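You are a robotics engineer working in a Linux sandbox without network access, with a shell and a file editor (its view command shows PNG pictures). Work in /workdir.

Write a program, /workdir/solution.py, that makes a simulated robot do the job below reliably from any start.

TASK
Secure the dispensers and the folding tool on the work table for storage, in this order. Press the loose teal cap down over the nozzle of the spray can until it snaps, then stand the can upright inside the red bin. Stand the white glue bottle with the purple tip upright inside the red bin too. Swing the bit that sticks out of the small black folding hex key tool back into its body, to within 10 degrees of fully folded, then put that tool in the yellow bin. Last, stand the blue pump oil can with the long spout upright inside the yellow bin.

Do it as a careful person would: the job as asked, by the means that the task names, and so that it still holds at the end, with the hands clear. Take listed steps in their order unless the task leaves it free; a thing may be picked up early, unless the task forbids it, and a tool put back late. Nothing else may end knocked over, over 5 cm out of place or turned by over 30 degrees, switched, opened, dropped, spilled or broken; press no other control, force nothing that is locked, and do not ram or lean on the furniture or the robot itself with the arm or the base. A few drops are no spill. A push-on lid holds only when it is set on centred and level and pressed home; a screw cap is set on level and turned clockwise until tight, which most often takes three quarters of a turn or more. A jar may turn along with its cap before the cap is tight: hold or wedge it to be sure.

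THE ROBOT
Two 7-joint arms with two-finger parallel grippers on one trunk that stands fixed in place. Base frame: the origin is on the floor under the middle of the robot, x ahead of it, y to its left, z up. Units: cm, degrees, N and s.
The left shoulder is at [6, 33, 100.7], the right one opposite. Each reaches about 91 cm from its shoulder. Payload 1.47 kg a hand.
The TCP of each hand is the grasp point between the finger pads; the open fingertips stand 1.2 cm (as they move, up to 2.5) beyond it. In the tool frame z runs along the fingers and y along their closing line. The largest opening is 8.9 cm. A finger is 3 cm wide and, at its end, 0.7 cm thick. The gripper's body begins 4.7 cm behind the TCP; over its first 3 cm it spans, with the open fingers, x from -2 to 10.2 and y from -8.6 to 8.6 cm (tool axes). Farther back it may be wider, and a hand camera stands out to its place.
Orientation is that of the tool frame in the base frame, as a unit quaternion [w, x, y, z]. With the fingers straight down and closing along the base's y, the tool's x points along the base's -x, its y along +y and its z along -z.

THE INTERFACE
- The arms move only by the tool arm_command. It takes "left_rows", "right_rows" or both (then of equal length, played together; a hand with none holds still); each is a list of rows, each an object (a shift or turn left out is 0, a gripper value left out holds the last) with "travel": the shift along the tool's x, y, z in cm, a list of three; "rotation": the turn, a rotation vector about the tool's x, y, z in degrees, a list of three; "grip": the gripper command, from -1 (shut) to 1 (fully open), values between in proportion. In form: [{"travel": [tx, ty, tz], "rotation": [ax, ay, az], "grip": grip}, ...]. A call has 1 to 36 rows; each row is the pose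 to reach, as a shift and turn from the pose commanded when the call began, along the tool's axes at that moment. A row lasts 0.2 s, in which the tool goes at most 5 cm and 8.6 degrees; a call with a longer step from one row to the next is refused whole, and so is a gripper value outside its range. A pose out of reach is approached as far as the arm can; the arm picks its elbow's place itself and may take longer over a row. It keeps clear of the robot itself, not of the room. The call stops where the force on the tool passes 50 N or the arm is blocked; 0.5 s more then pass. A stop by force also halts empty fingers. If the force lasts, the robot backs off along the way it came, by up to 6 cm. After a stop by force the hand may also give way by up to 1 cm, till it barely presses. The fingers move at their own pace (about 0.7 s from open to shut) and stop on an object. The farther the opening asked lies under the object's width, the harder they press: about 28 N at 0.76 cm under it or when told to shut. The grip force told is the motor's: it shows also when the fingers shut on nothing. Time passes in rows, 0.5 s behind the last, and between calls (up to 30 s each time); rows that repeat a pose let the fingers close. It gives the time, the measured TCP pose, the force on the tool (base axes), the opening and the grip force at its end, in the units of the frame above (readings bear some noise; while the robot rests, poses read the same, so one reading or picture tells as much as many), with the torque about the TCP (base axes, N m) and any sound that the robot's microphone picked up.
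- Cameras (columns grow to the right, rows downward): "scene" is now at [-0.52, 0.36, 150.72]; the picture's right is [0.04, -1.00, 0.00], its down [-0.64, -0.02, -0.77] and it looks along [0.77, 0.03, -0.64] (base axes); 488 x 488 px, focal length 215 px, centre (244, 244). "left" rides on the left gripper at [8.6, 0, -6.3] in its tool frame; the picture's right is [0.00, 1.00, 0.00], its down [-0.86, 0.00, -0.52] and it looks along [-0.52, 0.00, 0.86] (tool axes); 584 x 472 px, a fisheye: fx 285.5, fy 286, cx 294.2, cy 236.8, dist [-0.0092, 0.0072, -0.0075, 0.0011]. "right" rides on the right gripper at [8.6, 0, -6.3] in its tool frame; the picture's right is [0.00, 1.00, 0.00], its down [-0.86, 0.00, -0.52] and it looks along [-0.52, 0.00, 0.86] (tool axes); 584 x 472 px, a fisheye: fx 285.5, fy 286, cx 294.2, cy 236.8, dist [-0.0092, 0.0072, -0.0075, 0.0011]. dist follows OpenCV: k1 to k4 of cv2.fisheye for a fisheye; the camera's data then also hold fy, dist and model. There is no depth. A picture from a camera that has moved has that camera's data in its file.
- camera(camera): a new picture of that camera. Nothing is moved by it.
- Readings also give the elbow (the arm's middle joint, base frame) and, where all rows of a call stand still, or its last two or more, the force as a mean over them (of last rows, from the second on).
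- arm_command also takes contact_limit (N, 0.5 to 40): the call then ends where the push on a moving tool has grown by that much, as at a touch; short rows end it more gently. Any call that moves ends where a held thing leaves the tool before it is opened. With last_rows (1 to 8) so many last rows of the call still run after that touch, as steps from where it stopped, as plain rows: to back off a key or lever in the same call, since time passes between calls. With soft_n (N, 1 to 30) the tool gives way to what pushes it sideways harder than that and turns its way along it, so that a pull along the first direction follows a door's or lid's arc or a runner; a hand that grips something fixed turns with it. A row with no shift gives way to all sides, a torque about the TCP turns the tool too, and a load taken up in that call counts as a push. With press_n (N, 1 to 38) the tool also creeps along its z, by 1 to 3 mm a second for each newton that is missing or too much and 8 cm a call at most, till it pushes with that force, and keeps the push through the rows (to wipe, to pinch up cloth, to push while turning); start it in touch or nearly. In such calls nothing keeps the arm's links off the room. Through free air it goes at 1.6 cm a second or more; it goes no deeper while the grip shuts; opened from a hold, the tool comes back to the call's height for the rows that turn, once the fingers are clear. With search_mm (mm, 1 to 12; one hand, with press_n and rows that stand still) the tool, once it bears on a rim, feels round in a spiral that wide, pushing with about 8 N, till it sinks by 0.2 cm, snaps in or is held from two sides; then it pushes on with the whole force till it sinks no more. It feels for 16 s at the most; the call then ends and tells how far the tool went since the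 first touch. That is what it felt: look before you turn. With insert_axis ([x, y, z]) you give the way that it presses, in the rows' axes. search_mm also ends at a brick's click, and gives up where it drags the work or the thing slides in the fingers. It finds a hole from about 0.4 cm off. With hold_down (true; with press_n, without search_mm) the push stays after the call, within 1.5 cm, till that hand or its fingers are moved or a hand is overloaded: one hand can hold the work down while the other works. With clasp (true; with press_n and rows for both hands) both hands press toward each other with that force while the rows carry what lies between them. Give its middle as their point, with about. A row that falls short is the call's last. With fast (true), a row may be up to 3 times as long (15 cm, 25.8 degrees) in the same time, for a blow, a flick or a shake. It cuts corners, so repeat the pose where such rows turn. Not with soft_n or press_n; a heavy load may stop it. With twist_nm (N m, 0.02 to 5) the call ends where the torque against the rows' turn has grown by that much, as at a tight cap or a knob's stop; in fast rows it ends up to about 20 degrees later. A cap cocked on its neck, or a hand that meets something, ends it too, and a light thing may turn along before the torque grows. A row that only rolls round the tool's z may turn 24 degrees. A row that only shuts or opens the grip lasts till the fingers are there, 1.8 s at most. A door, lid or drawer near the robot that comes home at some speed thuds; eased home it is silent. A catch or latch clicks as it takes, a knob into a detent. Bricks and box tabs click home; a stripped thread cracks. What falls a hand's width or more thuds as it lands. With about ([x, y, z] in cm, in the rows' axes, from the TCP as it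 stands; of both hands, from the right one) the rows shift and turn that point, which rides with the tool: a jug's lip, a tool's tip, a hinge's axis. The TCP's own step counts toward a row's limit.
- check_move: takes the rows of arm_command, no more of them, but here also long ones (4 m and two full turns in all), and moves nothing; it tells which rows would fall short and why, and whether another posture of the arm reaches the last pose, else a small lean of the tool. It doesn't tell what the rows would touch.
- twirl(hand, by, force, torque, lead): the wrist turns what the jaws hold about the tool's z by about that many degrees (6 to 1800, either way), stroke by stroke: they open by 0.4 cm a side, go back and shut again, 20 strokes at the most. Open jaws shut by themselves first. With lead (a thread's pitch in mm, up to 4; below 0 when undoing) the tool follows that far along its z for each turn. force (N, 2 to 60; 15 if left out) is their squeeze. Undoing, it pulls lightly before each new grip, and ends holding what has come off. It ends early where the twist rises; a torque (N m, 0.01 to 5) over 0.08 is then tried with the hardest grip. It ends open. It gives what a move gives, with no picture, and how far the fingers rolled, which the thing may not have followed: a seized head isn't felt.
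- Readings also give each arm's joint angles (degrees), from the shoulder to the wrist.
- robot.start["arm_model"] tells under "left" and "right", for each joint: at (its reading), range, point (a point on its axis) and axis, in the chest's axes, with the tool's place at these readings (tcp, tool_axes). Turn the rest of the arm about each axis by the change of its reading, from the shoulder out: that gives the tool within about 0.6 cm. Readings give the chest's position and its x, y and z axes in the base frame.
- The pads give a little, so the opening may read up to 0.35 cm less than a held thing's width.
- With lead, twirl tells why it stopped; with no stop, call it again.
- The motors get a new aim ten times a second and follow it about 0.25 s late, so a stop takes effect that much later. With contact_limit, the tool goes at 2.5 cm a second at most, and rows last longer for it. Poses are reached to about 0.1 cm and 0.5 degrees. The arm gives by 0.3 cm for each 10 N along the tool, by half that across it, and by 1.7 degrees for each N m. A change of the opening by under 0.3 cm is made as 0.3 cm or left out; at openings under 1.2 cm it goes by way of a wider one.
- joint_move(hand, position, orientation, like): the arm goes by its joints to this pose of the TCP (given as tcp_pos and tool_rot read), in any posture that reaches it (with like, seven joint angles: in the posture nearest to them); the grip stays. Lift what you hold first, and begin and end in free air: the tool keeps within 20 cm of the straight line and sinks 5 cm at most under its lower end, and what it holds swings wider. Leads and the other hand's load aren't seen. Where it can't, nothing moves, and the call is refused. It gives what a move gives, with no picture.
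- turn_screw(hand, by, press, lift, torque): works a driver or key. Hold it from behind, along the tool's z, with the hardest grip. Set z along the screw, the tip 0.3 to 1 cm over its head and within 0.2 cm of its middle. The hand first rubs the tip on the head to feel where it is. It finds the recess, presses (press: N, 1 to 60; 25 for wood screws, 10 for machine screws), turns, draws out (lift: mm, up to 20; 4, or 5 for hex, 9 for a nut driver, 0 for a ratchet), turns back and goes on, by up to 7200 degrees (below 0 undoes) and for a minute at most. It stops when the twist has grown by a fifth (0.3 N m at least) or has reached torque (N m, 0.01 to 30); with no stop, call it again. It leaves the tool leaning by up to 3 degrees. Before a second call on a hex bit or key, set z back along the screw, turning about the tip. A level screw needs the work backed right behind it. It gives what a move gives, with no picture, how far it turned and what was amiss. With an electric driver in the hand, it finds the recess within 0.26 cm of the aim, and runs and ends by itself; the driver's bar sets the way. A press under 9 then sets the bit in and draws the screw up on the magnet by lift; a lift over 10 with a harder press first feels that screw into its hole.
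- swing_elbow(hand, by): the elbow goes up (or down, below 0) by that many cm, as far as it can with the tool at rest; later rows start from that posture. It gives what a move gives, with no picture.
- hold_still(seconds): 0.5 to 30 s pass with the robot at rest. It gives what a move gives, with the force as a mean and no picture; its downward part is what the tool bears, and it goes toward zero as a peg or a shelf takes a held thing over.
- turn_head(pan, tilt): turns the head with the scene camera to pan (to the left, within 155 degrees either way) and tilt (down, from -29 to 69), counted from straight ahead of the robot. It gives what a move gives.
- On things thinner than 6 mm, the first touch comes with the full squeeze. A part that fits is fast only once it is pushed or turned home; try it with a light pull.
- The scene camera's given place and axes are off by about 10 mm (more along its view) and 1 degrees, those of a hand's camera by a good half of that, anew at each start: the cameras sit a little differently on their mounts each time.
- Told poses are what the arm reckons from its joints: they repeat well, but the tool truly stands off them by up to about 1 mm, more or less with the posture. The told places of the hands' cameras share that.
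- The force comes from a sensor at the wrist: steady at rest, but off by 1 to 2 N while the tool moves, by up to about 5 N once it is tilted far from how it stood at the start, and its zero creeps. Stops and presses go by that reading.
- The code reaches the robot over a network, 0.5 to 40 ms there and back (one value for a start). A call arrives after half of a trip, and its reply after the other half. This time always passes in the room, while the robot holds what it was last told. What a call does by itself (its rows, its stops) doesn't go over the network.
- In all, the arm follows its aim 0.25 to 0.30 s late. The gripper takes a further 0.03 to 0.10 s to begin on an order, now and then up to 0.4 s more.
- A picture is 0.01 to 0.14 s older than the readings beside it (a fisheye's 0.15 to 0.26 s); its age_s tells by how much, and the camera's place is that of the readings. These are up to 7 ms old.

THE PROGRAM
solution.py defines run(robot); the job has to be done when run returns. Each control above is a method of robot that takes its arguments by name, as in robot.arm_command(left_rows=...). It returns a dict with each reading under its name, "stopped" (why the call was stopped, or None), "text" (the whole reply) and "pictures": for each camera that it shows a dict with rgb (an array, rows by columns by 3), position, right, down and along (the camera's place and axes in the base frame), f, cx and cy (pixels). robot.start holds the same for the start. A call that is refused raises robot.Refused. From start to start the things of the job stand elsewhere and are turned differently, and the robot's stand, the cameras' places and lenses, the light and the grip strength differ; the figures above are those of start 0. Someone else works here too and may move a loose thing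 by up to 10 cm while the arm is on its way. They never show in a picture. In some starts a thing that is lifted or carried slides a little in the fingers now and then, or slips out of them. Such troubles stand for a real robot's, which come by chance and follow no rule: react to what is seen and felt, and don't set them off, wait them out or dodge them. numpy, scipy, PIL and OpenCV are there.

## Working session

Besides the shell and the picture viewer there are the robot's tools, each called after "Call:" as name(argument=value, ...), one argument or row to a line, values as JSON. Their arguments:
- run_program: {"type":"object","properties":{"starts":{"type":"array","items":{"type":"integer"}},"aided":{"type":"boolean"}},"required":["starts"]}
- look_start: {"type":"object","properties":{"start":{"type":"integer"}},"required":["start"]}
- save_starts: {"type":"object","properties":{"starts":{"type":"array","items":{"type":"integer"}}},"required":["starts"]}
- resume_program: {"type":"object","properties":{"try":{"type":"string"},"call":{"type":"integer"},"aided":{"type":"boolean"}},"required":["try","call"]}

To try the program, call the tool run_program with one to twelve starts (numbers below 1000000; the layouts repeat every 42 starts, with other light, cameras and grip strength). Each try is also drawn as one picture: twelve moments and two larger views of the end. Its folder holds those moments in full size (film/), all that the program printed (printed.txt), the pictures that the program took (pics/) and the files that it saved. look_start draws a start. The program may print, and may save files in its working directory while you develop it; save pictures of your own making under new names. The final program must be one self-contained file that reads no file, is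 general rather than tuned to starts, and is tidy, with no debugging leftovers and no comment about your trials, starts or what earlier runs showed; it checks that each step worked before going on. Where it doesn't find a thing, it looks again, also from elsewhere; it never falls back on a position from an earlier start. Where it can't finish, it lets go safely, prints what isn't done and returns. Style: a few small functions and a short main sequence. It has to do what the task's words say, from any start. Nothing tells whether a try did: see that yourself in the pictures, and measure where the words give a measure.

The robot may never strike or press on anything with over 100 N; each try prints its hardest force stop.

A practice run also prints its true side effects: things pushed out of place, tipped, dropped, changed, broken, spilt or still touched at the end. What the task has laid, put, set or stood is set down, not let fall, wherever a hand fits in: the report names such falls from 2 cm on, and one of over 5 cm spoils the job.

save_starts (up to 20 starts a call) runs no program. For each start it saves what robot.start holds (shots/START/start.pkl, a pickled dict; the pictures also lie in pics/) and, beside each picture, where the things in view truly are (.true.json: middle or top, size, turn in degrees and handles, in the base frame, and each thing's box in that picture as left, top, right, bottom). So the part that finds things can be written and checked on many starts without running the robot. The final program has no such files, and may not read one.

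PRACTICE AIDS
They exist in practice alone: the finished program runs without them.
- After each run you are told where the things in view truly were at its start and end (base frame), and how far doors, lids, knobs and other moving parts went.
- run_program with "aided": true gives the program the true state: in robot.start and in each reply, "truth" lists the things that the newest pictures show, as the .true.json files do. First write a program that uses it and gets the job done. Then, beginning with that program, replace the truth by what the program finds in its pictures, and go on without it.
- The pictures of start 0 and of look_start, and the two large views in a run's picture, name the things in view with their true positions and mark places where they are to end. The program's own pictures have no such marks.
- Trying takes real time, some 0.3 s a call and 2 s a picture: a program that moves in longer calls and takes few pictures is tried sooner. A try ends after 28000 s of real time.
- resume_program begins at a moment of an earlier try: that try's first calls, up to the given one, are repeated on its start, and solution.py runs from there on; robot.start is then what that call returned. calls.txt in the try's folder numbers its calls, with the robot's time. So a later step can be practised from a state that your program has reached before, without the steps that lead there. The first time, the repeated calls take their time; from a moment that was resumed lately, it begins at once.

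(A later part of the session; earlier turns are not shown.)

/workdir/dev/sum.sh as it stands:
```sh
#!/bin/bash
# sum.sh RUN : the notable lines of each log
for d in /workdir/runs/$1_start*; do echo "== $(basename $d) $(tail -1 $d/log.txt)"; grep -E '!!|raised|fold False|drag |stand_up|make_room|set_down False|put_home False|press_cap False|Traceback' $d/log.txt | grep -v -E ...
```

Call:
run_program(
  starts=[44,45,46,47,49,50,51,52,53,56,57,58],
  aided=true,
)

```text
start 44: the program ran to its end; ended at 502 s after 320 calls; force stops 0; side effects: none; picture: runs/036_start44/film.png
truly, at the start (base frame, cm): contact cleaner can middle [56.0, 13.1, 79.6], turned 95.0 degrees; parts bin top [62.8, -2.8, 71.9], turned -89.0 degrees; glue bottle middle [56.1, -26.3, 80.2], turned 2.0 degrees; folding hex key tool middle [67.9, 20.9, 72.6], turned -154.0 degrees; parts bin middle [60.1, 38.6, 77.7], turned -72.0 degrees; oil can middle [53.9, -51.6, 80.8], turned -86.0 degrees; parts bin top [60.1, 38.6, 71.9], turned -72.0 degrees; lid middle [57.0, 23.0, 73.8], turned 90.0 degrees; parts bin middle [62.8, -2.8, 77.7], turned -89.0 degrees
truly, at the end (base frame, cm): contact cleaner can middle [56.5, -3.1, 80.0], turned 96.0 degrees; glue bottle middle [64.6, -4.8, 80.6], turned 1.0 degrees; folding hex key tool middle [55.3, 38.3, 73.0], turned -163.0 degrees; parts bin middle [60.1, 38.6, 77.7], turned -72.0 degrees; oil can middle [64.5, 42.3, 81.2], turned -113.0 degrees; parts bin top [60.1, 38.6, 71.9], turned -72.0 degrees; grey fan plug middle [55.0, -72.5, 93.0], turned -180.0 degrees; six millimetre hex key middle [54.1, 40.1, 73.0], turned to 0.1 degrees (shut 0.0, open 180.0); five millimetre hex key middle [55.0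, 40.4, 73.0], turned to 0.1 degrees (shut 0.0, open 180.0)
truly, parts that move: fold-out cross-head bit turns from 0 (shut) to 180 (open) degrees: 178 at the start, -0 to 178 on the way, 1.2 at the end; six millimetre hex key turns from 0 (shut) to 180 (open) degrees: 0 at the start, 0 to 0.1 on the way, 0.1 at the end; five millimetre hex key turns from 0 (shut) to 180 (open) degrees: 0 at the start, 0 to 0.1 on the way, 0.1 at the end; fan rotor turns from 0 (shut) to 360 (open) degrees: -0 at the start, -0 to -0 on the way, -0 at the end; hand vacuum switch turns from -11 (shut) to 11 (open) degrees: -11 at the start, -11 to -11 on the way, -11 at the end; four millimetre hex key turns from 0 (shut) to 180 (open) degrees: 0 at the start, 0 to 0.1 on the way, 0.1 at the end; two millimetre hex key turns from 0 (shut) to 180 (open) degrees: 0 at the start, 0 to 0.1 on the way, 0.1 at the end; three millimetre hex key turns from 0 (shut) to 180 (open) degrees: 0 at the start, 0 to 0.1 on the way, 0.1 at the end

start 45: the program ran to its end; ended at 469 s after 299 calls; force stops 0; side effects: none; picture: runs/036_start45/film.png
truly, at the start (base frame, cm): contact cleaner can middle [53.8, 13.2, 79.6], turned -88.0 degrees; glue bottle middle [65.5, -27.8, 80.2], turned -102.0 degrees; folding hex key tool middle [70.9, 14.0, 72.6], turned -122.0 degrees; parts bin middle [58.3, 44.1, 77.7], turned 23.0 degrees; oil can middle [59.9, -47.2, 80.8], turned -8.0 degrees; parts bin middle [61.0, -7.9, 77.7], turned 163.0 degrees; spare nozzle wheel middle [62.1, -16.1, 72.4], turned 163.0 degrees
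truly, at the end (base frame, cm): contact cleaner can middle [62.9, -2.1, 80.0], turned -91.0 degrees; parts bin top [61.0, -7.9, 71.9], turned 163.0 degrees; glue bottle middle [60.6, -9.5, 80.6], turned -107.0 degrees; folding hex key tool middle [61.5, 40.5, 73.0], turned 112.0 degrees; parts bin middle [58.3, 44.1, 77.7], turned 23.0 degrees; oil can middle [55.7, 44.5, 81.2], turned 65.0 degrees; grey fan plug middle [55.0, -72.5, 93.0], turned 180.0 degrees
truly, parts that move: fold-out cross-head bit turns from 0 (shut) to 180 (open) degrees: 178 at the start, -0 to 178 on the way, 0.1 at the end; six millimetre hex key turns from 0 (shut) to 180 (open) degrees: 0 at the start, 0 to 0.1 on the way, 0.1 at the end; five millimetre hex key turns from 0 (shut) to 180 (open) degrees: 0 at the start, 0 to 0.1 on the way, 0.1 at the end; two millimetre hex key turns from 0 (shut) to 180 (open) degrees: 0 at the start, 0 to 0.1 on the way, 0.1 at the end; hand vacuum switch turns from -11 (shut) to 11 (open) degrees: -11 at the start, -11 to -11 on the way, -11 at the end; fan rotor turns from 0 (shut) to 360 (open) degrees: -0 at the start, -0 to -0 on the way, -0 at the end; four millimetre hex key turns from 0 (shut) to 180 (open) degrees: 0 at the start, 0 to 0.1 on the way, 0.1 at the end; three millimetre hex key turns from 0 (shut) to 180 (open) degrees: 0 at the start, 0 to 0.1 on the way, 0.1 at the end

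start 46: the program ran to its end; ended at 481 s after 298 calls; force stops 0; side effects: none; picture: runs/036_start46/film.png
truly, at the start (base frame, cm): contact cleaner can middle [70.5, 23.6, 79.6], turned -85.0 degrees; glue bottle middle [67.3, -23.9, 80.2], turned 168.0 degrees; fold-out cross-head bit middle [56.2, 13.8, 72.5], turned to 178.0 degrees (shut 0.0, open 180.0); folding hex key tool middle [53.6, 18.4, 72.6], turned -149.0 degrees; parts bin middle [63.1, 47.8, 77.7], turned 38.0 degrees; oil can middle [58.2, -50.8, 80.8], turned -131.0 degrees; parts bin middle [65.4, -3.4, 77.7], turned 8.0 degrees
truly, at the end (base frame, cm): contact cleaner can middle [66.3, -9.4, 80.0], turned -93.0 degrees; parts bin top [65.4, -3.4, 71.9], turned 8.0 degrees; glue bottle middle [63.2, -2.1, 80.6], turned 158.0 degrees; folding hex key tool middle [66.0, 42.6, 73.0], turned 173.0 degrees; parts bin middle [63.1, 47.8, 77.7], turned 38.0 degrees; oil can middle [60.5, 54.3, 81.2], turned -88.0 degrees; parts bin top [63.1, 47.8, 71.9], turned 38.0 degrees; grey fan plug middle [55.0, -67.5, 93.0], turned -180.0 degrees
truly, parts that move: fold-out cross-head bit turns from 0 (shut) to 180 (open) degrees: 178 at the start, -0 to 178 on the way, 0.1 at the end; four millimetre hex key turns from 0 (shut) to 180 (open) degrees: 0 at the start, 0 to 0.1 on the way, 0.1 at the end; five millimetre hex key turns from 0 (shut) to 180 (open) degrees: 0 at the start, 0 to 0.1 on the way, 0.1 at the end; six millimetre hex key turns from 0 (shut) to 180 (open) degrees: 0 at the start, 0 to 0.1 on the way, 0.1 at the end; three millimetre hex key turns from 0 (shut) to 180 (open) degrees: 0 at the start, 0 to 0.1 on the way, 0.1 at the end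; two millimetre hex key turns from 0 (shut) to 180 (open) degrees: 0 at the start, 0 to 0.1 on the way, 0.1 at the end; fan rotor turns from 0 (shut) to 360 (open) degrees: -0 at the start, -0 to -0 on the way, -0 at the end; hand vacuum switch turns from -11 (shut) to 11 (open) degrees: -11 at the start, -11 to -11 on the way, -11 at the end

start 47: the program ran to its end; ended at 461 s after 293 calls; force stops 0; side effects: none; picture: runs/036_start47/film.png
truly, at the start (base frame, cm): contact cleaner can middle [71.8, 21.6, 79.6], turned -23.0 degrees; parts bin top [61.9, -3.9, 71.9], turned 71.0 degrees; glue bottle middle [61.4, -29.6, 80.2], turned 142.0 degrees; folding hex key tool middle [57.3, 13.0, 72.6], turned -153.0 degrees; parts bin middle [60.8, 40.1, 77.7], turned -3.0 degrees; oil can middle [66.4, -54.8, 80.8], turned -16.0 degrees; lid middle [57.0, 23.0, 73.8], turned 90.0 degrees; parts bin middle [61.9, -3.9, 77.7], turned 71.0 degrees
truly, at the end (base frame, cm): contact cleaner can middle [67.9, -6.1, 80.0], turned -27.0 degrees; glue bottle middle [59.7, -5.4, 80.6], turned 131.0 degrees; fold-out cross-head bit middle [61.2, 34.0, 73.1], turned to 0.6 degrees (shut 0.0, open 180.0); folding hex key tool middle [60.0, 34.6, 73.0], turned -108.0 degrees; parts bin middle [60.8, 40.1, 77.7], turned -3.0 degrees; oil can middle [58.7, 41.8, 81.2], turned 39.0 degrees; grey fan plug middle [55.0, -72.5, 93.0], turned -180.0 degrees
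truly, parts that move: fold-out cross-head bit turns from 0 (shut) to 180 (open) degrees: 178 at the start, -0 to 178 on the way, 0.6 at the end; six millimetre hex key turns from 0 (shut) to 180 (open) degrees: 0 at the start, 0 to 0.1 on the way, 0.1 at the end; five millimetre hex key turns from 0 (shut) to 180 (open) degrees: 0 at the start, 0 to 0.1 on the way, 0.1 at the end; four millimetre hex key turns from 0 (shut) to 180 (open) degrees: 0 at the start, 0 to 0.1 on the way, 0.1 at the end; fan rotor turns from 0 (shut) to 360 (open) degrees: -0 at the start, -0 to -0 on the way, -0 at the end; hand vacuum switch turns from -11 (shut) to 11 (open) degrees: -11 at the start, -11 to -11 on the way, -11 at the end; two millimetre hex key turns from 0 (shut) to 180 (open) degrees: 0 at the start, 0 to 0.1 on the way, 0.1 at the end; three millimetre hex key turns from 0 (shut) to 180 (open) degrees: 0 at the start, 0 to 0.1 on the way, 0.1 at the end

start 49: the program ran to its end; ended at 485 s after 336 calls; force stops 0; side effects: none; picture: runs/036_start49/film.png
truly, at the start (base frame, cm): contact cleaner can middle [59.6, 13.7, 79.6], turned 171.0 degrees; glue bottle middle [60.6, -30.5, 80.2], turned -170.0 degrees; folding hex key tool middle [71.2, 19.6, 72.6], turned 171.0 degrees; parts bin middle [64.9, 40.4, 77.7], turned 175.0 degrees; oil can middle [84.5, -46.5, 80.8], turned -166.0 degrees; parts bin middle [64.8, -9.0, 77.7], turned -175.0 degrees
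truly, at the end (base frame, cm): contact cleaner can middle [64.1, -2.5, 80.0], turned 151.0 degrees; parts bin top [64.8, -9.0, 71.9], turned -175.0 degrees; glue bottle middle [65.0, -10.6, 80.6], turned -130.0 degrees; fold-out cross-head bit middle [65.1, 44.8, 73.1], turned to 0.1 degrees (shut 0.0, open 180.0); folding hex key tool middle [63.7, 45.1, 73.0], turned -95.0 degrees; parts bin middle [64.9, 40.4, 77.7], turned 175.0 degrees; oil can middle [66.6, 33.9, 81.2], turned 132.0 degrees; grey fan plug middle [60.0, -72.5, 93.0], turned -180.0 degrees
truly, parts that move: fold-out cross-head bit turns from 0 (shut) to 180 (open) degrees: 178 at the start, -0 to 178 on the way, 0.1 at the end; six millimetre hex key turns from 0 (shut) to 180 (open) degrees: 0 at the start, 0 to 0.1 on the way, 0.1 at the end; five millimetre hex key turns from 0 (shut) to 180 (open) degrees: 0 at the start, 0 to 0.1 on the way, 0.1 at the end; three millimetre hex key turns from 0 (shut) to 180 (open) degrees: 0 at the start, 0 to 0.1 on the way, 0.1 at the end; four millimetre hex key turns from 0 (shut) to 180 (open) degrees: 0 at the start, 0 to 0.1 on the way, 0.1 at the end; two millimetre hex key turns from 0 (shut) to 180 (open) degrees: 0 at the start, 0 to 0.1 on the way, 0.1 at the end; hand vacuum switch turns from -11 (shut) to 11 (open) degrees: -11 at the start, -11 to -11 on the way, -11 at the end; dust cup release button slides from 0 (shut) to 3 (open) mm: -0 at the start, -0 to -0 on the way, -0 at the end

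start 50: the program ran to its end; ended at 879 s after 482 calls; force stops 0; side effects: glue tipped; picture: runs/036_start50/film.png
truly, at the start (base frame, cm): contact cleaner can middle [59.8, 9.8, 79.6], turned -176.0 degrees; parts bin top [65.1, -12.9, 71.9], turned -88.0 degrees; glue bottle middle [68.3, -27.4, 80.2], turned 155.0 degrees; folding hex key tool middle [69.6, 14.6, 72.6], turned 166.0 degrees; parts bin middle [67.4, 42.2, 77.7], turned -148.0 degrees; oil can middle [64.3, -56.4, 80.8], turned -104.0 degrees
truly, at the end (base frame, cm): contact cleaner can middle [59.0, -13.2, 80.0], turned -177.0 degrees; parts bin top [65.1, -12.7, 71.9], turned -87.0 degrees; glue bottle middle [79.3, -22.9, 73.6], turned 92.0 degrees; fold-out cross-head bit middle [68.1, 9.5, 72.5], turned to 178.0 degrees (shut 0.0, open 180.0); folding hex key tool middle [69.6, 14.6, 72.6], turned 166.0 degrees; parts bin middle [67.4, 42.2, 77.7], turned -148.0 degrees; oil can middle [64.3, -56.4, 80.8], turned -104.0 degrees; grey fan plug middle [60.0, -72.5, 93.0], turned -180.0 degrees; lid middle [59.0, -13.2, 87.2], turned 88.0 degrees
truly, parts that move: fold-out cross-head bit turns from 0 (shut) to 180 (open) degrees: 178 at the start, 178 to 178 on the way, 178 at the end; six millimetre hex key turns from 0 (shut) to 180 (open) degrees: 0 at the start, 0 to 0 on the way, 0 at the end; five millimetre hex key turns from 0 (shut) to 180 (open) degrees: 0 at the start, 0 to 0 on the way, 0 at the end; three millimetre hex key turns from 0 (shut) to 180 (open) degrees: 0 at the start, 0 to 0 on the way, 0 at the end; two millimetre hex key turns from 0 (shut) to 180 (open) degrees: 0 at the start, 0 to 0 on the way, 0 at the end;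 four millimetre hex key turns from 0 (shut) to 180 (open) degrees: 0 at the start, 0 to 0 on the way, 0 at the end; hand vacuum switch turns from -11 (shut) to 11 (open) degrees: -11 at the start, -11 to -11 on the way, -11 at the end; fan rotor turns from 0 (shut) to 360 (open) degrees: -0 at the start, -0 to -0 on the way, -0 at the end
Stopped: the glue could not be put in the red bin. Not done: standing the glue in the red bin; folding the tool and putting it in the yellow bin; standing the oil can in the yellow bin

start 51: the program ran to its end; ended at 460 s after 296 calls; force stops 0; side effects: none; picture: runs/036_start51/film.png
truly, at the start (base frame, cm): contact cleaner can middle [51.4, 12.7, 79.6], turned -137.0 degrees; glue bottle middle [59.7, -26.9, 80.2], turned -22.0 degrees; folding hex key tool middle [65.7, 17.4, 72.6], turned 167.0 degrees; parts bin middle [56.2, 45.2, 77.7], turned 0.0 degrees; oil can middle [58.2, -52.8, 80.8], turned 71.0 degrees; parts bin top [56.2, 45.2, 71.9], turned 0.0 degrees; lid middle [52.0, 23.0, 73.8], turned 90.0 degrees; parts bin middle [58.0, -10.0, 77.7], turned 180.0 degrees
truly, at the end (base frame, cm): contact cleaner can middle [58.0, -3.6, 80.0], turned -137.0 degrees; parts bin top [58.0, -10.0, 71.9], turned -180.0 degrees; glue bottle middle [57.8, -11.7, 80.6], turned -15.0 degrees; fold-out cross-head bit middle [56.5, 40.7, 73.1], turned to 0.1 degrees (shut 0.0, open 180.0); folding hex key tool middle [57.8, 40.5, 73.0], turned 90.0 degrees; parts bin middle [56.2, 45.2, 77.7], turned 0.0 degrees; oil can middle [54.6, 46.3, 81.2], turned 54.0 degrees; grey fan plug middle [50.0, -72.5, 93.0], turned 180.0 degrees
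truly, parts that move: fold-out cross-head bit turns from 0 (shut) to 180 (open) degrees: 178 at the start, -0 to 178 on the way, 0.1 at the end; six millimetre hex key turns from 0 (shut) to 180 (open) degrees: 0 at the start, 0 to 0.1 on the way, 0.1 at the end; five millimetre hex key turns from 0 (shut) to 180 (open) degrees: 0 at the start, 0 to 0.1 on the way, 0.1 at the end; hand vacuum switch turns from -11 (shut) to 11 (open) degrees: -11 at the start, -11 to -11 on the way, -11 at the end; three millimetre hex key turns from 0 (shut) to 180 (open) degrees: 0 at the start, 0 to 0.1 on the way, 0.1 at the end; two millimetre hex key turns from 0 (shut) to 180 (open) degrees: 0 at the start, 0 to 0.1 on the way, 0.1 at the end; dust cup release button slides from 0 (shut) to 3 (open) mm: -0 at the start, -0 to -0 on the way, -0 at the end; fan rotor turns from 0 (shut) to 360 (open) degrees: -0 at the start, -0 to -0 on the way, -0 at the end

start 52: the program ran to its end; ended at 542 s after 332 calls; force stops 0; side effects: none; picture: runs/036_start52/film.png
truly, at the start (base frame, cm): contact cleaner can middle [60.2, 6.7, 79.6], turned 130.0 degrees; parts bin top [65.2, -8.8, 71.9], turned 82.0 degrees; glue bottle middle [58.9, -36.7, 80.2], turned 79.0 degrees; folding hex key tool middle [71.9, 18.1, 72.6], turned -45.0 degrees; parts bin middle [64.1, 38.6, 77.7], turned -33.0 degrees; oil can middle [74.0, -32.8, 80.8], turned 100.0 degrees; parts bin top [64.1, 38.6, 71.9], turned -33.0 degrees; parts bin middle [65.2, -8.8, 77.7], turned 82.0 degrees
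truly, at the end (base frame, cm): contact cleaner can middle [71.3, -9.8, 80.0], turned 132.0 degrees; glue bottle middle [62.6, -10.6, 80.6], turned 83.0 degrees; fold-out cross-head bit middle [64.5, 33.0, 73.1], turned to 0.1 degrees (shut 0.0, open 180.0); folding hex key tool middle [63.5, 33.9, 73.0], turned -123.0 degrees; parts bin middle [64.1, 38.6, 77.7], turned -33.0 degrees; oil can middle [69.0, 42.1, 81.2], turned -171.0 degrees; parts bin top [64.1, 38.6, 71.9], turned -33.0 degrees
truly, parts that move: fold-out cross-head bit turns from 0 (shut) to 180 (open) degrees: 178 at the start, -0 to 178 on the way, 0.1 at the end; four millimetre hex key turns from 0 (shut) to 180 (open) degrees: 0 at the start, 0 to 0.2 on the way, 0.2 at the end; five millimetre hex key turns from 0 (shut) to 180 (open) degrees: 0 at the start, 0 to 0.2 on the way, 0.2 at the end; six millimetre hex key turns from 0 (shut) to 180 (open) degrees: 0 at the start, 0 to 0.3 on the way, 0.3 at the end; three millimetre hex key turns from 0 (shut) to 180 (open) degrees: 0 at the start, 0 to 6.8 on the way, 6.8 at the end; two millimetre hex key turns from 0 (shut) to 180 (open) degrees: 0 at the start, 0 to 4.2 on the way, 4.2 at the end; hand vacuum switch turns from -11 (shut) to 11 (open) degrees: -11 at the start, -11 to -11 on the way, -11 at the end; dust cup release button slides from 0 (shut) to 3 (open) mm: -0 at the start, -0 to -0 on the way, -0 at the end

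start 53: the program ran to its end; ended at 787 s after 503 calls; force stops 0; side effects: none; picture: runs/036_start53/film.png
truly, at the start (base frame, cm): contact cleaner can middle [53.2, 5.8, 79.6], turned 14.0 degrees; parts bin top [62.3, -10.6, 71.9], turned 101.0 degrees; glue bottle middle [54.2, -33.3, 80.2], turned -119.0 degrees; folding hex key tool middle [69.1, 5.5, 72.6], turned -135.0 degrees; parts bin middle [63.5, 39.4, 77.7], turned -33.0 degrees; oil can middle [56.4, -61.1, 80.8], turned -66.0 degrees; parts bin top [63.5, 39.4, 71.9], turned -33.0 degrees; lid middle [57.0, 18.0, 73.8], turned 90.0 degrees
truly, at the end (base frame, cm): contact cleaner can middle [67.1, 15.0, 79.6], turned 19.0 degrees; parts bin top [62.3, -10.6, 71.9], turned 101.0 degrees; glue bottle middle [54.2, -33.3, 80.2], turned -119.0 degrees; fold-out cross-head bit middle [72.7, 1.6, 72.5], turned to 178.0 degrees (shut 0.0, open 180.0); folding hex key tool middle [69.1, 5.5, 72.6], turned -135.0 degrees; parts bin middle [63.5, 39.4, 77.7], turned -33.0 degrees; oil can middle [56.4, -61.1, 80.8], turned -66.0 degrees; parts bin top [63.5, 39.4, 71.9], turned -33.0 degrees; grey fan plug middle [55.0, -77.5, 93.0], turned 180.0 degrees
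truly, parts that move: six millimetre hex key turns from 0 (shut) to 180 (open) degrees: 0 at the start, 0 to 0 on the way, 0 at the end; fold-out cross-head bit turns from 0 (shut) to 180 (open) degrees: 178 at the start, 178 to 178 on the way, 178 at the end; five millimetre hex key turns from 0 (shut) to 180 (open) degrees: 0 at the start, 0 to 0 on the way, 0 at the end; hand vacuum switch turns from -11 (shut) to 11 (open) degrees: -11 at the start, -11 to -11 on the way, -11 at the end; fan rotor turns from 0 (shut) to 360 (open) degrees: -0 at the start, -0 to -0 on the way, -0 at the end; four millimetre hex key turns from 0 (shut) to 180 (open) degrees: 0 at the start, 0 to 0 on the way, 0 at the end; two millimetre hex key turns from 0 (shut) to 180 (open) degrees: 0 at the start, 0 to 0 on the way, 0 at the end; three millimetre hex key turns from 0 (shut) to 180 (open) degrees: 0 at the start, 0 to 0 on the way, 0 at the end
Stopped: the capped can could not be put in the red bin. Not done: standing the can in the red bin; standing the glue in the red bin; folding the tool and putting it in the yellow bin; standing the oil can in the yellow bin

start 56: the program ran to its end; ended at 643 s after 387 calls; force stops 0; side effects: none; picture: runs/036_start56/film.png
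truly, at the start (base frame, cm): contact cleaner can middle [66.9, 20.7, 79.6], turned -5.0 degrees; parts bin top [61.2, -8.8, 71.9], turned 117.0 degrees; glue bottle middle [60.5, -27.3, 80.2], turned -165.0 degrees; fold-out cross-head bit middle [71.6, 15.6, 72.5], turned to 178.0 degrees (shut 0.0, open 180.0); folding hex key tool middle [72.3, 10.4, 72.6], turned 10.0 degrees; parts bin middle [65.9, 43.9, 77.7], turned 16.0 degrees; oil can middle [78.6, -57.7, 80.8], turned 66.0 degrees; parts bin middle [61.2, -8.8, 77.7], turned 117.0 degrees
truly, at the end (base frame, cm): contact cleaner can middle [66.7, -6.1, 80.0], turned -1.0 degrees; parts bin top [61.2, -8.8, 71.9], turned 117.0 degrees; glue bottle middle [59.7, -9.7, 80.6], turned 162.0 degrees; fold-out cross-head bit middle [65.5, 37.2, 73.1], turned to 0.1 degrees (shut 0.0, open 180.0); folding hex key tool middle [66.3, 38.3, 73.0], turned 151.0 degrees; parts bin middle [65.9, 43.9, 77.7], turned 16.0 degrees; oil can middle [65.8, 45.0, 81.2], turned 142.0 degrees; parts bin top [65.9, 43.9, 71.9], turned 16.0 degrees; grey fan plug middle [55.0, -72.5, 93.0], turned -180.0 degrees
truly, parts that move: fold-out cross-head bit turns from 0 (shut) to 180 (open) degrees: 178 at the start, -0 to 178 on the way, 0.1 at the end; five millimetre hex key turns from 0 (shut) to 180 (open) degrees: 0 at the start, 0 to 6.2 on the way, 6.2 at the end; six millimetre hex key turns from 0 (shut) to 180 (open) degrees: 0 at the start, 0 to 6.9 on the way, 6.9 at the end; four millimetre hex key turns from 0 (shut) to 180 (open) degrees: 0 at the start, 0 to 7 on the way, 7 at the end; three millimetre hex key turns from 0 (shut) to 180 (open) degrees: 0 at the start, 0 to 6.6 on the way, 6.6 at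 the end; fan rotor turns from 0 (shut) to 360 (open) degrees: -0 at the start, -0 to -0 on the way, -0 at the end; hand vacuum switch turns from -11 (shut) to 11 (open) degrees: -11 at the start, -11 to -11 on the way, -11 at the end; two millimetre hex key turns from 0 (shut) to 180 (open) degrees: 0 at the start, 0 to 7.1 on the way, 7.1 at the end

start 57: the program ran to its end; ended at 481 s after 302 calls; force stops 0; side effects: none; picture: runs/036_start57/film.png
truly, at the start (base frame, cm): contact cleaner can middle [63.1, 11.1, 79.6], turned -97.0 degrees; parts bin top [59.9, -6.3, 71.9], turned 120.0 degrees; glue bottle middle [53.6, -30.0, 80.2], turned 25.0 degrees; folding hex key tool middle [71.8, 16.3, 72.6], turned -29.0 degrees; parts bin middle [64.0, 45.8, 77.7], turned 5.0 degrees; oil can middle [65.4, -57.4, 80.8], turned -73.0 degrees; parts bin middle [59.9, -6.3, 77.7], turned 120.0 degrees; lid middle [57.0, 23.0, 73.8], turned 90.0 degrees
truly, at the end (base frame, cm): contact cleaner can middle [65.1, -3.3, 80.0], turned -97.0 degrees; parts bin top [59.9, -6.3, 71.9], turned 120.0 degrees; glue bottle middle [59.4, -9.0, 80.6], turned 30.0 degrees; folding hex key tool middle [63.5, 40.0, 73.0], turned 141.0 degrees; parts bin middle [64.0, 45.8, 77.7], turned 5.0 degrees; oil can middle [60.8, 52.3, 81.2], turned -37.0 degrees; parts bin top [64.0, 45.8, 71.9], turned 5.0 degrees; grey fan plug middle [55.0, -72.5, 93.0], turned -180.0 degrees
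truly, parts that move: fold-out cross-head bit turns from 0 (shut) to 180 (open) degrees: 178 at the start, -0 to 178 on the way, 0.1 at the end; four millimetre hex key turns from 0 (shut) to 180 (open) degrees: 0 at the start, 0 to 0.1 on the way, 0.1 at the end; five millimetre hex key turns from 0 (shut) to 180 (open) degrees: 0 at the start, 0 to 0.1 on the way, 0.1 at the end; six millimetre hex key turns from 0 (shut) to 180 (open) degrees: 0 at the start, 0 to 0.1 on the way, 0.1 at the end; three millimetre hex key turns from 0 (shut) to 180 (open) degrees: 0 at the start, 0 to 0.1 on the way, 0.1 at the end; hand vacuum switch turns from -11 (shut) to 11 (open) degrees: -11 at the start, -11 to -11 on the way, -11 at the end; fan rotor turns from 0 (shut) to 360 (open) degrees: -0 at the start, -0 to -0 on the way, -0 at the end; two millimetre hex key turns from 0 (shut) to 180 (open) degrees: 0 at the start, 0 to 0.1 on the way, 0.1 at the end

start 58: the program ran to its end; ended at 473 s after 299 calls; force stops 0; side effects: none; picture: runs/036_start58/film.png
truly, at the start (base frame, cm): contact cleaner can middle [59.1, 4.4, 79.6], turned 139.0 degrees; glue bottle middle [53.6, -31.6, 80.2], turned 175.0 degrees; folding hex key tool middle [68.4, 12.8, 72.6], turned 2.0 degrees; parts bin middle [60.3, 42.3, 77.7], turned 76.0 degrees; oil can middle [53.1, -56.0, 80.8], turned -167.0 degrees; lid middle [52.0, 18.0, 73.8], turned 90.0 degrees; parts bin middle [58.0, -15.0, 77.7], turned -180.0 degrees; spare nozzle wheel middle [61.5, -22.5, 72.4], turned -180.0 degrees
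truly, at the end (base frame, cm): contact cleaner can middle [58.1, -8.7, 80.0], turned 134.0 degrees; glue bottle middle [58.2, -17.2, 80.6], turned 180.0 degrees; fold-out cross-head bit middle [64.8, 41.3, 73.1], turned to 0.1 degrees (shut 0.0, open 180.0); folding hex key tool middle [65.3, 42.6, 73.0], turned 167.0 degrees; parts bin middle [60.3, 42.3, 77.7], turned 76.0 degrees; oil can middle [59.3, 44.7, 81.2], turned -145.0 degrees; parts bin top [60.3, 42.3, 71.9], turned 76.0 degrees; grey fan plug middle [50.0, -77.5, 93.0], turned -180.0 degrees
truly, parts that move: fold-out cross-head bit turns from 0 (shut) to 180 (open) degrees: 178 at the start, -0 to 178 on the way, 0.1 at the end; five millimetre hex key turns from 0 (shut) to 180 (open) degrees: 0 at the start, 0 to 0.1 on the way, 0.1 at the end; six millimetre hex key turns from 0 (shut) to 180 (open) degrees: 0 at the start, 0 to 0.1 on the way, 0.1 at the end; four millimetre hex key turns from 0 (shut) to 180 (open) degrees: 0 at the start, 0 to 0.1 on the way, 0.1 at the end; hand vacuum switch turns from -11 (shut) to 11 (open) degrees: -11 at the start, -11 to -11 on the way, -11 at the end; fan rotor turns from 0 (shut) to 360 (open) degrees: -0 at the start, -0 to -0 on the way, -0 at the end; three millimetre hex key turns from 0 (shut) to 180 (open) degrees: 0 at the start, 0 to 0.1 on the way, 0.1 at the end; two millimetre hex key turns from 0 (shut) to 180 (open) degrees: 0 at the start, 0 to 0.1 on the way, 0.1 at the end
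```

```bash
cd /workdir; dev/sum.sh 036
```

```text
== 036_start44 [320 502s] real 1097
[74 94s] make_room  (1s)
== 036_start45 [299 469s] real 1035
== 036_start46 [298 481s] real 1052
== 036_start47 [293 461s] real 1010
== 036_start49 [336 485s] real 1066
[74 93s] make_room  (1s)
[224 294s]   !! refused joint_move it found no way there; nothing moved
== 036_start50 [482 879s] real 1987
[142 204s]   !! arm_command stopped in row 4 (right hand): the held thing left the tool; 
[169 259s] drag right pull [ 3.98 -5.76] tilt 30 (0s)
[193 305s] drag right pull [ 0.67 -6.97] tilt 30 (0s)
[217 353s] drag right pull [ 0.72 -6.96] tilt 30 (0s)
[241 403s] drag right pull [ 0.62 -6.97] tilt 30 (0s)
[265 450s] drag right pull [ 0.4  -6.99] tilt 30 (0s)
[289 499s] drag right pull [ 0.15 -7.  ] tilt 30 (0s)
[313 548s] drag right pull [ 0.22 -7.  ] tilt 30 (0s)
[337 598s] drag right pull [ 0.19 -7.  ] tilt 30 (0s)
[361 646s] drag right pull [ 0.04 -7.  ] tilt 30 (0s)
[385 693s] drag right pull [ 0.02 -7.  ] tilt 30 (0s)
[409 742s] drag right pull [ 0.23 -7.  ] tilt 30 (0s)
[433 786s] drag right pull [ 0.28 -6.99] tilt 30 (0s)
[457 830s] drag right pull [ 0.45 -6.99] tilt 30 (0s)
[481 876s] drag right pull [ 0.35 -6.99] tilt 30 (0s)
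== 036_start51 [296 460s] real 1015
== 036_start52 [332 542s] real 1134
[191 302s]   !! arm_command stopped in row 13 (left hand): the held thing left the tool; 
== 036_start53 [503 787s] real 1460
== 036_start56 [387 643s] real 1355
[190 294s]   !! arm_command stopped in row 25 (left hand): the held thing left the tool; 
[225 370s]   !! arm_command stopped in row 16 (left hand): the held thing left the tool; 
[324 536s] grab raised Lost('something is in the way to the oil can')
== 036_start57 [302 481s] real 1020
== 036_start58 [299 473s] real 1033
```

```bash
cd /workdir; grep -v -E '  hold|  way' runs/036_start50/log.txt | awk -F'[][ ]' '$2>=125 && $2<=220' | cut -c1-170; echo; grep -v -E '  hold|  way|carry' runs/036_start53/log.txt | awk -F'[][ ]' '$2>=95 && $2<=170' | cut -c1-170; grep -v -E '  hold|  way|carry' runs/036_start56/log.txt | awk -F'[][ ]' '$2>=305 && $2<=350' | cut -c1-170
```

```text
[125 179s]   see red bin n2 q 0.81 [ 65.18 -12.96  71.6 ] face 0.26/0.00 yaw -178 tilt 0 moved 0.0 err [ 0.08 -0.06] 0.1 ttilt 0
[131 184s]   see glue n2 q 0.76 [ 68.37 -27.39  71.6 ] face 0.54/0.54 yaw 156 tilt 0 moved 0.0 err [0.07 0.01] 0.6 ttilt 0
[131 184s]   see fallen glue n2 q 0.77 lean 1 ttilt 0 err [ 0.09 -0.05  0.18]
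[131 184s] plan glue homes right grasp [2] gap 2.2 (1s)
[136 194s]   see glue n1 q 0.69 [ 68.47 -27.62  71.6 ] face 0.42/0.42 yaw 155 tilt 0 moved 0.3 err [ 0.17 -0.22] -0.3 ttilt 0
[138 199s] grab r [ 68.4  -27.45  85.19] w 3.24 F [0.1 0.1 0.1] q [   4   37    2   85   -1   58 -150] (0s)
[139 200s] pick r [ 68.35 -27.41  88.04] w 3.24 F [ 0.4  0.4 -3.3] q [   4   35    2   83   -1   62 -150] (0s)
[139 200s] carry r [ 68.35 -27.41  88.04] w 3.24 F [ 0.4  0.4 -3.3] q [   4   35    2   83   -1   62 -150] (0s)
[141 202s]   see red bin n1 q 0.49 [ 64.8  -13.21  71.6 ] face 0.00/0.00 yaw -177 tilt 0 moved 0.5 err [-0.3  -0.31] 0.6 ttilt 0
[142 204s]   !! arm_command stopped in row 4 (right hand): the held thing left the tool; 
[143 205s]   let_go glue w 0.0 z 15.36 at [ 68.16 -25.13]
[145 207s] carry raised Lost('the glue is not in the fingers')
[145 207s] put_home raised Lost('the glue is not in the fingers')
[151 214s]   see red bin n2 q 0.85 [ 65.21 -12.81  71.6 ] face 0.15/0.00 yaw -177 tilt 0 moved 0.2 err [ 0.11 -0.11] -0.2 ttilt 0
[157 220s]   see glue n2 q 0.03 [ 67.89 -25.87  71.6 ] face 0.34/0.34 yaw -161 tilt 0 moved 0.8 err [-8.71 -1.57] 105.3 ttilt 90
[157 220s]   see fallen glue n2 q 0.74 lean 82 ttilt 90 err [ 0.78  0.03 -0.55]
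[163 228s]   see glue n4 q 0.09 [ 70.25 -24.66  71.6 ] face 0.12/0.12 yaw -85 tilt 0 moved 1.5 err [-6.35 -0.36] -179.5 ttilt 90
[163 228s]   see fallen glue n4 q 0.71 lean 84 ttilt 90 err [ 0.61  0.03 -0.16]
[163 228s] plan_righting None (4s)
[169 259s] drag right pull [ 3.98 -5.76] tilt 30 (0s)
[175 265s]   see red bin n2 q 0.82 [ 65.18 -12.79  71.6 ] face 0.00/0.00 yaw -177 tilt 0 moved 0.0 err [ 0.08 -0.09] -0.0 ttilt 0
[181 271s]   see glue n2 q 0.12 [ 83.58 -28.04  71.6 ] face 0.00/0.00 yaw -65 tilt 0 moved 11.4 err [ 5.98 -3.44] -159.7 ttilt 90
[181 271s]   see fallen glue n2 q 0.83 lean 89 ttilt 90 err [0.43 0.06 0.19]
[187 278s]   see glue n4 q 0.02 [ 69.5  -24.31  71.6 ] face -0.23/-0.23 yaw 59 tilt 0 moved 1.0 err [-8.1   0.29] -36.2 ttilt 90
[187 278s]   see fallen glue n4 q 0.73 lean 89 ttilt 90 err [0.45 0.01 0.12]
[187 278s] plan_righting None (3s)
[193 305s] drag right pull [ 0.67 -6.97] tilt 30 (0s)
[199 311s]   see red bin n2 q 0.79 [ 65.18 -12.81  71.6 ] face 0.00/0.00 yaw -177 tilt 0 moved 0.0 err [ 0.08 -0.11] -0.1 ttilt 0
[205 315s]   see glue n2 q 0.04 [ 69.49 -32.13  71.6 ] face -0.21/-0.21 yaw 64 tilt 0 moved 0.6 err [-8.21 -8.03] -31.2 ttilt 90
[205 315s]   see fallen glue n2 q 0.72 lean 92 ttilt 90 err [ 0.42 -0.05  0.19]
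[211 323s]   see glue n4 q 0.02 [ 69.81 -24.51  71.6 ] face -0.22/-0.22 yaw 70 tilt 0 moved 0.7 err [-7.89 -0.41] -25.0 ttilt 90
[211 323s]   see fallen glue n4 q 0.69 lean 86 ttilt 90 err [ 0.49 -0.04  0.02]
[211 323s] plan_righting None (4s)
[217 353s] drag right pull [ 0.72 -6.96] tilt 30 (0s)

[96 127s]   see red bin n4 q 0.00 [63.8  40.3  72.01] face 0.00/0.00 yaw 54 tilt 0 moved 0.8 err [ 1.5 50.9] 43.0 ttilt 0
[127 159s]   see red bin n10 q 0.69 [ 62.24 -10.78  72.01] face 0.58/0.00 yaw 11 tilt 0 moved 51.6 err [-0.06 -0.18] -0.1 ttilt 0
[133 166s]   see red bin n2 q 0.86 [ 62.22 -10.9   72.01] face 0.69/0.00 yaw 10 tilt 0 moved 0.1 err [-0.08 -0.3 ] -0.5 ttilt 0
[140 175s]   see capped can n2 q 0.64 [53.07  5.79 71.61]  moved 0.1 err [-0.13 -0.01] ttilt 0
[140 175s]   see fallen capped can n2 q 0.64 lean 1 ttilt 0 err [-0.15 -0.04 -0.18]
[140 175s] plan capped can homes NONE (1s)
[140 175s] plan capped can spare_spots left grasp [0] gap 3.0 (1s)
[145 188s]   see capped can n1 q 0.50 [53.21  5.68 71.61]  moved 0.2 err [ 0.01 -0.12] ttilt 0
[147 193s] grab l [53.08  5.82 85.27] w 6.61 F [-0.6  0.2  2.7] q [  30   21    0  109    0   50 -120] (0s)
[148 195s] pick l [53.06  5.77 87.86] w 6.61 F [-0.1  0.  -3.1] q [  30   19    1  107   -1   54 -119] (0s)
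[150 200s]   let_go capped can w 6.61 z 0.11 at [67.06 14.97]
[152 202s] set_down True l [67.12 15.01 98.53] w 7.63 F [0. 0. 0.] q [  18   35   -2   66    1   80 -134] (0s)
[152 202s] put_aside  (0s)
[159 213s]   see red bin n2 q 0.86 [ 62.22 -10.94  72.01] face 0.70/0.00 yaw 11 tilt 0 moved 0.0 err [-0.08 -0.34] -0.4 ttilt 0
[166 221s]   see capped can n2 q 0.74 [66.99 15.03 71.61]  moved 0.2 err [-0.11  0.03] ttilt 0
[166 221s]   see fallen capped can n2 q 0.74 lean 0 ttilt 0 err [-0.11  0.   -0.13]
[166 221s] plan capped can homes NONE (0s)
[166 221s] plan capped can spare_spots left grasp [0] gap 3.0 (1s)
[310 512s]   see yellow bin n2 q 0.79 [65.88 43.95 71.48] face 0.68/0.00 yaw -75 tilt 0 moved 0.1 err [-0.02  0.05] -0.6 ttilt 0
[317 520s]   see oil can n2 q 0.79 [ 79.7  -55.15  71.48] face 0.73/0.03 yaw 65 tilt 1 moved 0.2 err [-0.08 -0.1 ] -0.5 ttilt 0
[317 520s]   see fallen oil can n2 q 0.80 lean 1 ttilt 0 err [-0.1  -0.22 -0.31]
[317 520s] plan oil can homes NONE (0s)
[317 520s] plan oil can spare_spots right grasp [2] gap 0.6 (0s)
[322 532s]   see oil can n1 q 0.78 [ 79.75 -55.17  71.48] face 0.00/0.00 yaw 65 tilt 1 moved 0.1 err [-0.03 -0.12] -1.0 ttilt 0
[324 536s] grab raised Lost('something is in the way to the oil can')
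[324 536s] pick raised Lost('something is in the way to the oil can')
[331 544s]   see yellow bin n2 q 0.76 [65.88 43.89 71.48] face 0.68/0.00 yaw -75 tilt 0 moved 0.1 err [-0.02 -0.01] -0.6 ttilt 0
[338 552s]   see oil can n2 q 0.78 [ 79.69 -55.22  71.48] face 0.73/0.02 yaw 64 tilt 1 moved 0.1 err [-0.03 -0.15] -0.7 ttilt 0
[338 552s]   see fallen oil can n2 q 0.79 lean 1 ttilt 0 err [-0.07 -0.27 -0.22]
[338 552s] plan oil can homes NONE (0s)
[338 552s] plan oil can spare_spots right grasp [8] gap 3.0 (0s)
[343 564s]   see oil can n1 q 0.78 [ 79.63 -55.18  71.48] face 0.66/0.00 yaw 64 tilt 1 moved 0.1 err [-0.09 -0.11] -1.2 ttilt 0
[345 569s] grab r [ 79.71 -54.87  83.79] w 3.92 F [ 0.6 -0.6  1.8] q [ -2  73  -8  37 -45  68  97] (0s)
[346 571s] pick r [ 79.6  -54.87  86.47] w 3.92 F [ 0.3 -0.3 -3.9] q [ -2  70  -8  38 -45  69  96] (0s)
[348 580s]   let_go oil can w 3.92 z 0.35 at [66.51  9.27]
[350 583s] set_down True r [66.65  9.3  98.41] w 4.96 F [-0.5 -0.5 -0.4] q [ 42  50  13  54 -62  76  96] (0s)
[350 583s] put_aside  (0s)
```

```bash
cd /workdir; head -8 runs/036_start53/log.txt | cut -c1-170; cat dev/show.py; python dev/show.py 036_start53:24 036_start53:21 036_start50:181 036_start50:187; sed -n 200,372p src/b_view.py
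```

```text
[43 51s]   see red bin n10 q 0.00 [64.4  40.8  71.61] face 0.00/0.00 yaw 54 tilt 0  err [ 2.1 51.4] 43.0 ttilt 0
[43 51s]   see yellow bin n10 q 0.91 [63.39 39.22 71.61] face 0.24/0.00 yaw -123 tilt 0  err [-0.11 -0.18] -0.1 ttilt 0
[43 51s]   see oil can n10 q 0.75 [ 57.18 -64.36  71.6 ] face 0.91/0.09 yaw -64 tilt 2  err [-0.4  -0.61] 1.9 ttilt 0
[43 51s]   see glue n10 q 0.75 [ 53.96 -33.53  71.61] face 0.40/0.40 yaw -119 tilt 0  err [-0.24 -0.23] 0.2 ttilt 0
[43 51s]   see cap n10 q 0.78 [56.92 17.95 71.61]   err [-0.08 -0.05] ttilt 0
[43 51s]   see can n10 q 0.61 [52.94  5.65 71.61]   err [-0.26 -0.15] ttilt 0
[43 51s]   see tool n10 q 0.68 [69.12  5.38 71.61] face 0.51/0.16 yaw -44 tilt 0 bit 0.31 keys 0.05 tbit 178.0  err [ 0.02 -0.12] 1.4 ttilt 1
[43 51s] height 71.61 area [ 50. 105. -76.  70.] free 326 [array([ 0.21,  0.12,  0.35,  0.27,  0.06, -0.47]), array([ 0.37,  0.01, -1.6 ,  0.31,  0.2 , -0.19])]
# show.py scale  run:index-or-call ...   : crops with the true (green) and the found (magenta) outline
exec(open('/workdir/dev/load.py').read())
ims=[]
for a in sys.argv[1:]:
    run,call=a.split(':'); REC,views=rec(run)
    for r in [r for r in REC if r['calls'][-1]==int(call)]:
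        for v in views(r)[:2]:
            T=r['true'] if r['true'] is not None else r['pose']; n=r['name']; zc={'tool':1,'cap':2}.get(n,8); c=v.project(place(T,[[0,0,zc]]))[0]
            h=int(285/np.linalg.norm(v.origin-place(T,[[0,0,zc]])[0])*(20 if 'bin' in n else 13 if n=='oil can' else 9)); k=400/(2*h)
            M=np.array([[k,0,200-k*c[0]],[0,k,200-k*c[1]]])
            im=cv2.warpAffine(u8(v.rgb*(.6+.4*v.seen[...,None])*1.3),M,(400,400),flags=cv2.INTER_CUBIC)
            mk=cv2.warpAffine(u8(v.masks[OUTLINES[n][0][0]]*.6+.2*v.seen),M,(400,400))
            for P,col in ((T,(0,255,0)),(r['pose'],(255,0,255))):
              for _,pts in OUTLINES[n]:
                for p in v.project(place(P,contour(v,P,pts)))[::2]:
                    for i in (im,mk): cv2.circle(i,tuple(int(a) for a in M@[*p,1]),1,col,-1)
            ims+=[im,mk]
mont(ims[:12],4,'/tmp/m.png')
        own = [share(views, tint, place(poses, points)).mean(1) for tint, points in parts]
        lowest = place(poses, foot)[..., 2].min(1)
        bare = share(views, 'wood', place(poses, foot)).mean(1)
        return own[0] + 1.5 * np.sqrt(own).mean(0) - bare / 3 - abs(lowest - height) / 15

    dice, (colour, first), foot = np.random.default_rng(0), OUTLINES[name][0], BULK[name][:48:3]
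    parts = [(tint, scatter(points, dice)) for tint, points in OUTLINES[name] + BANDS.get(name, [])]
    for middle in 2 * list(blobs(views, colour, np.ptp(first, axis=0).mean() / 2, height, area)):
        poses, centred = shift(*middle)[None], shift(*-first.mean(0))
        for reach, swing in (.8, 150), (.9, 30), (.7, 15), (.5, 8), (.3, 4), (.2, 2):
            steps = np.tile(np.eye(4), (3000, 1, 1))
            steps[:, :3, 3] = dice.normal(0, reach, (3000, 3))
            steps[:, :3, :3] = Rotation.from_rotvec(dice.normal(0, swing, (3000, 3)), degrees=True).as_matrix()
            poses = dice.choice(poses, 3000) @ steps
            poses = poses[np.argsort(-score(poses @ centred))[:40]]
        yield poses[0] @ centred


def contour(view, pose, points):
    """Evenly spread points of a convex part's outline, in the thing's own frame."""
    local = place(pose, points) - view.origin
    axes = np.linalg.svd(local.mean(0)[None])[2]
    flat = local @ axes.T
    corners = points[ConvexHull(flat[:, 1:] / flat[:, :1]).vertices]
    corners = np.vstack([corners, corners[:1]])
    run = np.r_[0, np.cumsum(np.linalg.norm(np.diff(corners, axis=0), axis=1))]
    return np.column_stack([np.interp(np.linspace(0, run[-1], 90, endpoint=False), run, column)
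                            for column in corners.T])


def outline(view, pose, parts):
    """Points of the outline that convex parts have together, their pixels and their normals there."""
    rims = np.array([contour(view, pose, points) for points in parts])
    pixels = view.project(place(pose, rims))
    normals = (np.roll(pixels, 1, 1) - np.roll(pixels, -1, 1))[..., ::-1] * [1, -1]
    normals /= np.linalg.norm(normals, axis=2, keepdims=True) + 1e-9
    normals *= np.sign(((pixels - pixels.mean(1, keepdims=True)) * normals).sum((1, 2), keepdims=True))
    covered = np.zeros(view.seen.shape, np.uint8)
    for polygon in pixels:
        cv2.fillPoly(covered, [polygon.round().astype(np.int32)], 1)
    outer = sample(covered, pixels + 2.5 * normals) == 0
    return rims[outer], pixels[outer], normals[outer]


def edges(view, pose, colour, parts, window):
    """Outline points, their normals in the picture and the colour's edge near each of them."""
    rim, pixels, normals = outline(view, pose, [points for tint, points in parts if tint == colour])
    steps = np.arange(-window - 3, window + 3.1, .5)
    lines = pixels[:, None] + steps[:, None] * normals[:, None]
    rgb, mask = sample(view.rgb, lines), sample(view.masks[colour], lines)
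    contrast = np.linalg.norm(rgb[:, 8:-4] - rgb[:, 4:-8], axis=2)
    border = np.clip(mask[:, :-12] - mask[:, 12:], 0, 1)
    best = np.argmax(contrast * (border + .1) * np.exp(-.5 * (steps[6:-6] / window) ** 2), axis=1)
    each = np.arange(len(rim))
    seen = sample(view.seen, lines).min(1) > .5
    keep = seen & (border[each, best] > .5)
    return rim[keep], normals[keep], lines[each, best + 6][keep], seen.sum()


def fit(parts, pose, views, free):
    """Move a pose along its free axes (0-2 shifts, 3-5 turns) onto the edges in the views.

    Gives the pose and the share of the visible outline that lies on an edge.
    """
    def moved(values):
        step = np.zeros(6)
        step[list(free)] = values
        return pose @ shift(*step[:3]) @ turn(*step[3:] * 10)

    def misses(values):
        trial = moved(values)
        return np.concatenate([((view.project(place(trial, rim)) - edge) * normals).sum(1)
                               for view, rim, normals, edge, _ in found] + [values])

    for window in (10, 6, 3, 2):
        found = [(view, *edges(view, pose, colour, parts, window)) for view in views for colour in dict(parts)]
        result = least_squares(misses, np.zeros(len(free)), loss='cauchy', f_scale=window / 3)
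        pose = moved(result.x)
    return pose, (abs(result.fun[:-len(free)]) < 2).sum() / (sum(part[-1] for part in found) + 20)


def bit_sign(views, pose):
    """How plainly the views show a thin line where the tool's bit would stick out."""
    x, y = np.mgrid[4.5:6.8:.15, -1.05:.66:.05]
    signs = []
    for view in views:
        pixels = view.project(place(pose, np.dstack([x, y, 0 * x + HINGE[2]])))
        light = np.log(sample(view.rgb, pixels) + .06)
        rise, fall = light[:, 7:-7] - light[:, :-14], light[:, 7:-7] - light[:, 14:]
        ridge = np.linalg.norm(np.minimum(abs(rise), abs(fall)) * (rise * fall > 0), axis=2)
        if sample(view.seen, pixels[:, 7:-7]).min() > .5:
            signs.append(np.median(ridge, 0).max())
    return np.mean(signs or [0])


def key_sign(views, pose, x):
    """How plainly the views show the stripes of the tool's keys across its top at x."""
    x, y = np.mgrid[x - .55:x + .55:.1, -1.3:1.31:.08]
    tops = [sample(view.rgb, view.project(place(pose, np.dstack([x, y, 0 * x + 1.7])))) for view in views]
    light = np.log(np.mean(tops, 3) + .05).mean(1)
    return np.std(light - gaussian_filter(light, (0, 5)), 1).mean()


def hollow_sign(views, pose):
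    """How much less teal the middle of the cap looks than its rim, as it does upside down."""
    rings = place(pose, [lathe((1, 2.3)), lathe((2.9, 4.3))])
    middle, rim = np.mean([sample(view.rgb, view.project(rings)) @ [-1, 1, 0] for view in views], (0, 2))
    return 1 - middle / max(rim, .01)


def front_sign(view, pose, colour):
    """How plainly a view shows a bin's front: its label from outside, its notch from inside."""
    z, y = np.meshgrid([2, 4.6, 9, 11], np.arange(-4.5, 4.6, .5), indexing='ij')
    pixels = view.project(place(pose, np.dstack([0 * y + 11.6, y, z])))
    foot, label, notch, top = sample(view.masks[colour], pixels)
    ahead = (np.linalg.inv(pose) @ view.pose)[0, 3] - 11.6
    signs = foot * notch * (1 - label) if ahead > 0 else label * (1 - notch) * (1 - top)
    return (signs * sample(view.seen, pixels).min(0)).mean() * min(abs(ahead) / 15, 1)


def facing(name, pose, views):
    """How well the views agree with the way that a thing is turned."""
    if 'tool' in name:
        return bit_sign(views, pose) + key_sign(views, pose, -2.6) + key_sign(views, pose, -1)
    if name == 'oil can':
        return share(views, 'brass', place(pose, np.linspace(SPOUT[:-1], SPOUT[1:], 4))).mean()
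    if name == 'glue':
        ends, sides = share(views, 'pale', place(pose, [block((2.7, .7, 9.3)), block((.7, 2.7, 9.3))]))
        return (ends - sides).mean()
    return np.mean([front_sign(view, pose, name.split()[0]) for view in views])


def rolled(name, pose, views):
    """A pose turned about its own axis to where it suits the views best."""
    return max((pose @ turn(z=yaw) for yaw in range(0, 360, 2)), key=lambda trial: facing(name, trial, views))


def recognise(name, views, height, area, taken, expected=None):
    """A thing's pose in the views, and the share of its outline that they show there."""
    def kept(pose):
        return 0 if expected is None else .05 * (angle(pose, expected) < 45) + .1 * (apart(pose, expected) < 2)

    def best(guesses):
        fits = [fit(OUTLINES[name], guess, views, free) for guess in guesses]
        return max(fits, key=lambda found: found[1] + kept(found[0]))

    free = (0, 1) if name in ROUND else (0, 1, 3, 4, 5) if name == 'oil can' else (0, 1, 5)
    guesses = list(search(name, views, height, area, taken))
    if name in ('oil can', 'glue'):
        guesses = [rolled(name, fit(OUTLINES[name][:1], guesses[0], views, (0, 1))[0], views)]
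    pose, quality = best(guesses + [expected] * (expected is not None))
    if 'bin' in name:
        pose, quality = best(pose @ shift(x) @ turn(z=yaw) for x in (0, -2.5, 2.5) for yaw in (0, 180))
    if name not in (*ROUND, 'oil can'):
        pose = max(pose, pose @ turn(z=180), key=lambda p: facing(name, p, views) + kept(p))
    return pose, quality


def recognise_fallen(name, views, height, area):
    """The same for a thing that may lean or lie."""
    if name == 'tool':
        pose, quality = recognise('tool on edge', views, height, area, [])
        return pose @ shift(0, 1.1, 2.05) @ turn(x=90), quality
    free, fits = range(5 if name in ROUND else 6), []
    for guess in search_fallen(name, views, height, area):
        fits.append(fit(OUTLINES[name], guess, views, free))
        if name == 'oil can':
            guess = rolled(name, fit(OUTLINES[name][:2], guess, views, range(5))[0], views)
        else:
            guess = fits[-1][0]
        fits.append(fit(OUTLINES[name], guess, views, free))
    return max(fits, key=lambda found: found[1])Traceback (most recent call last):
  File "/workdir/dev/show.py", line 8, in <module>
    T=r['true'] if r['true'] is not None else r['pose']; n=r['name']; zc={'tool':1,'cap':2}.get(n,8); c=v.project(place(T,[[0,0,zc]]))[0]
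                                              ~^^^^^^^^
KeyError: 'pose'
```

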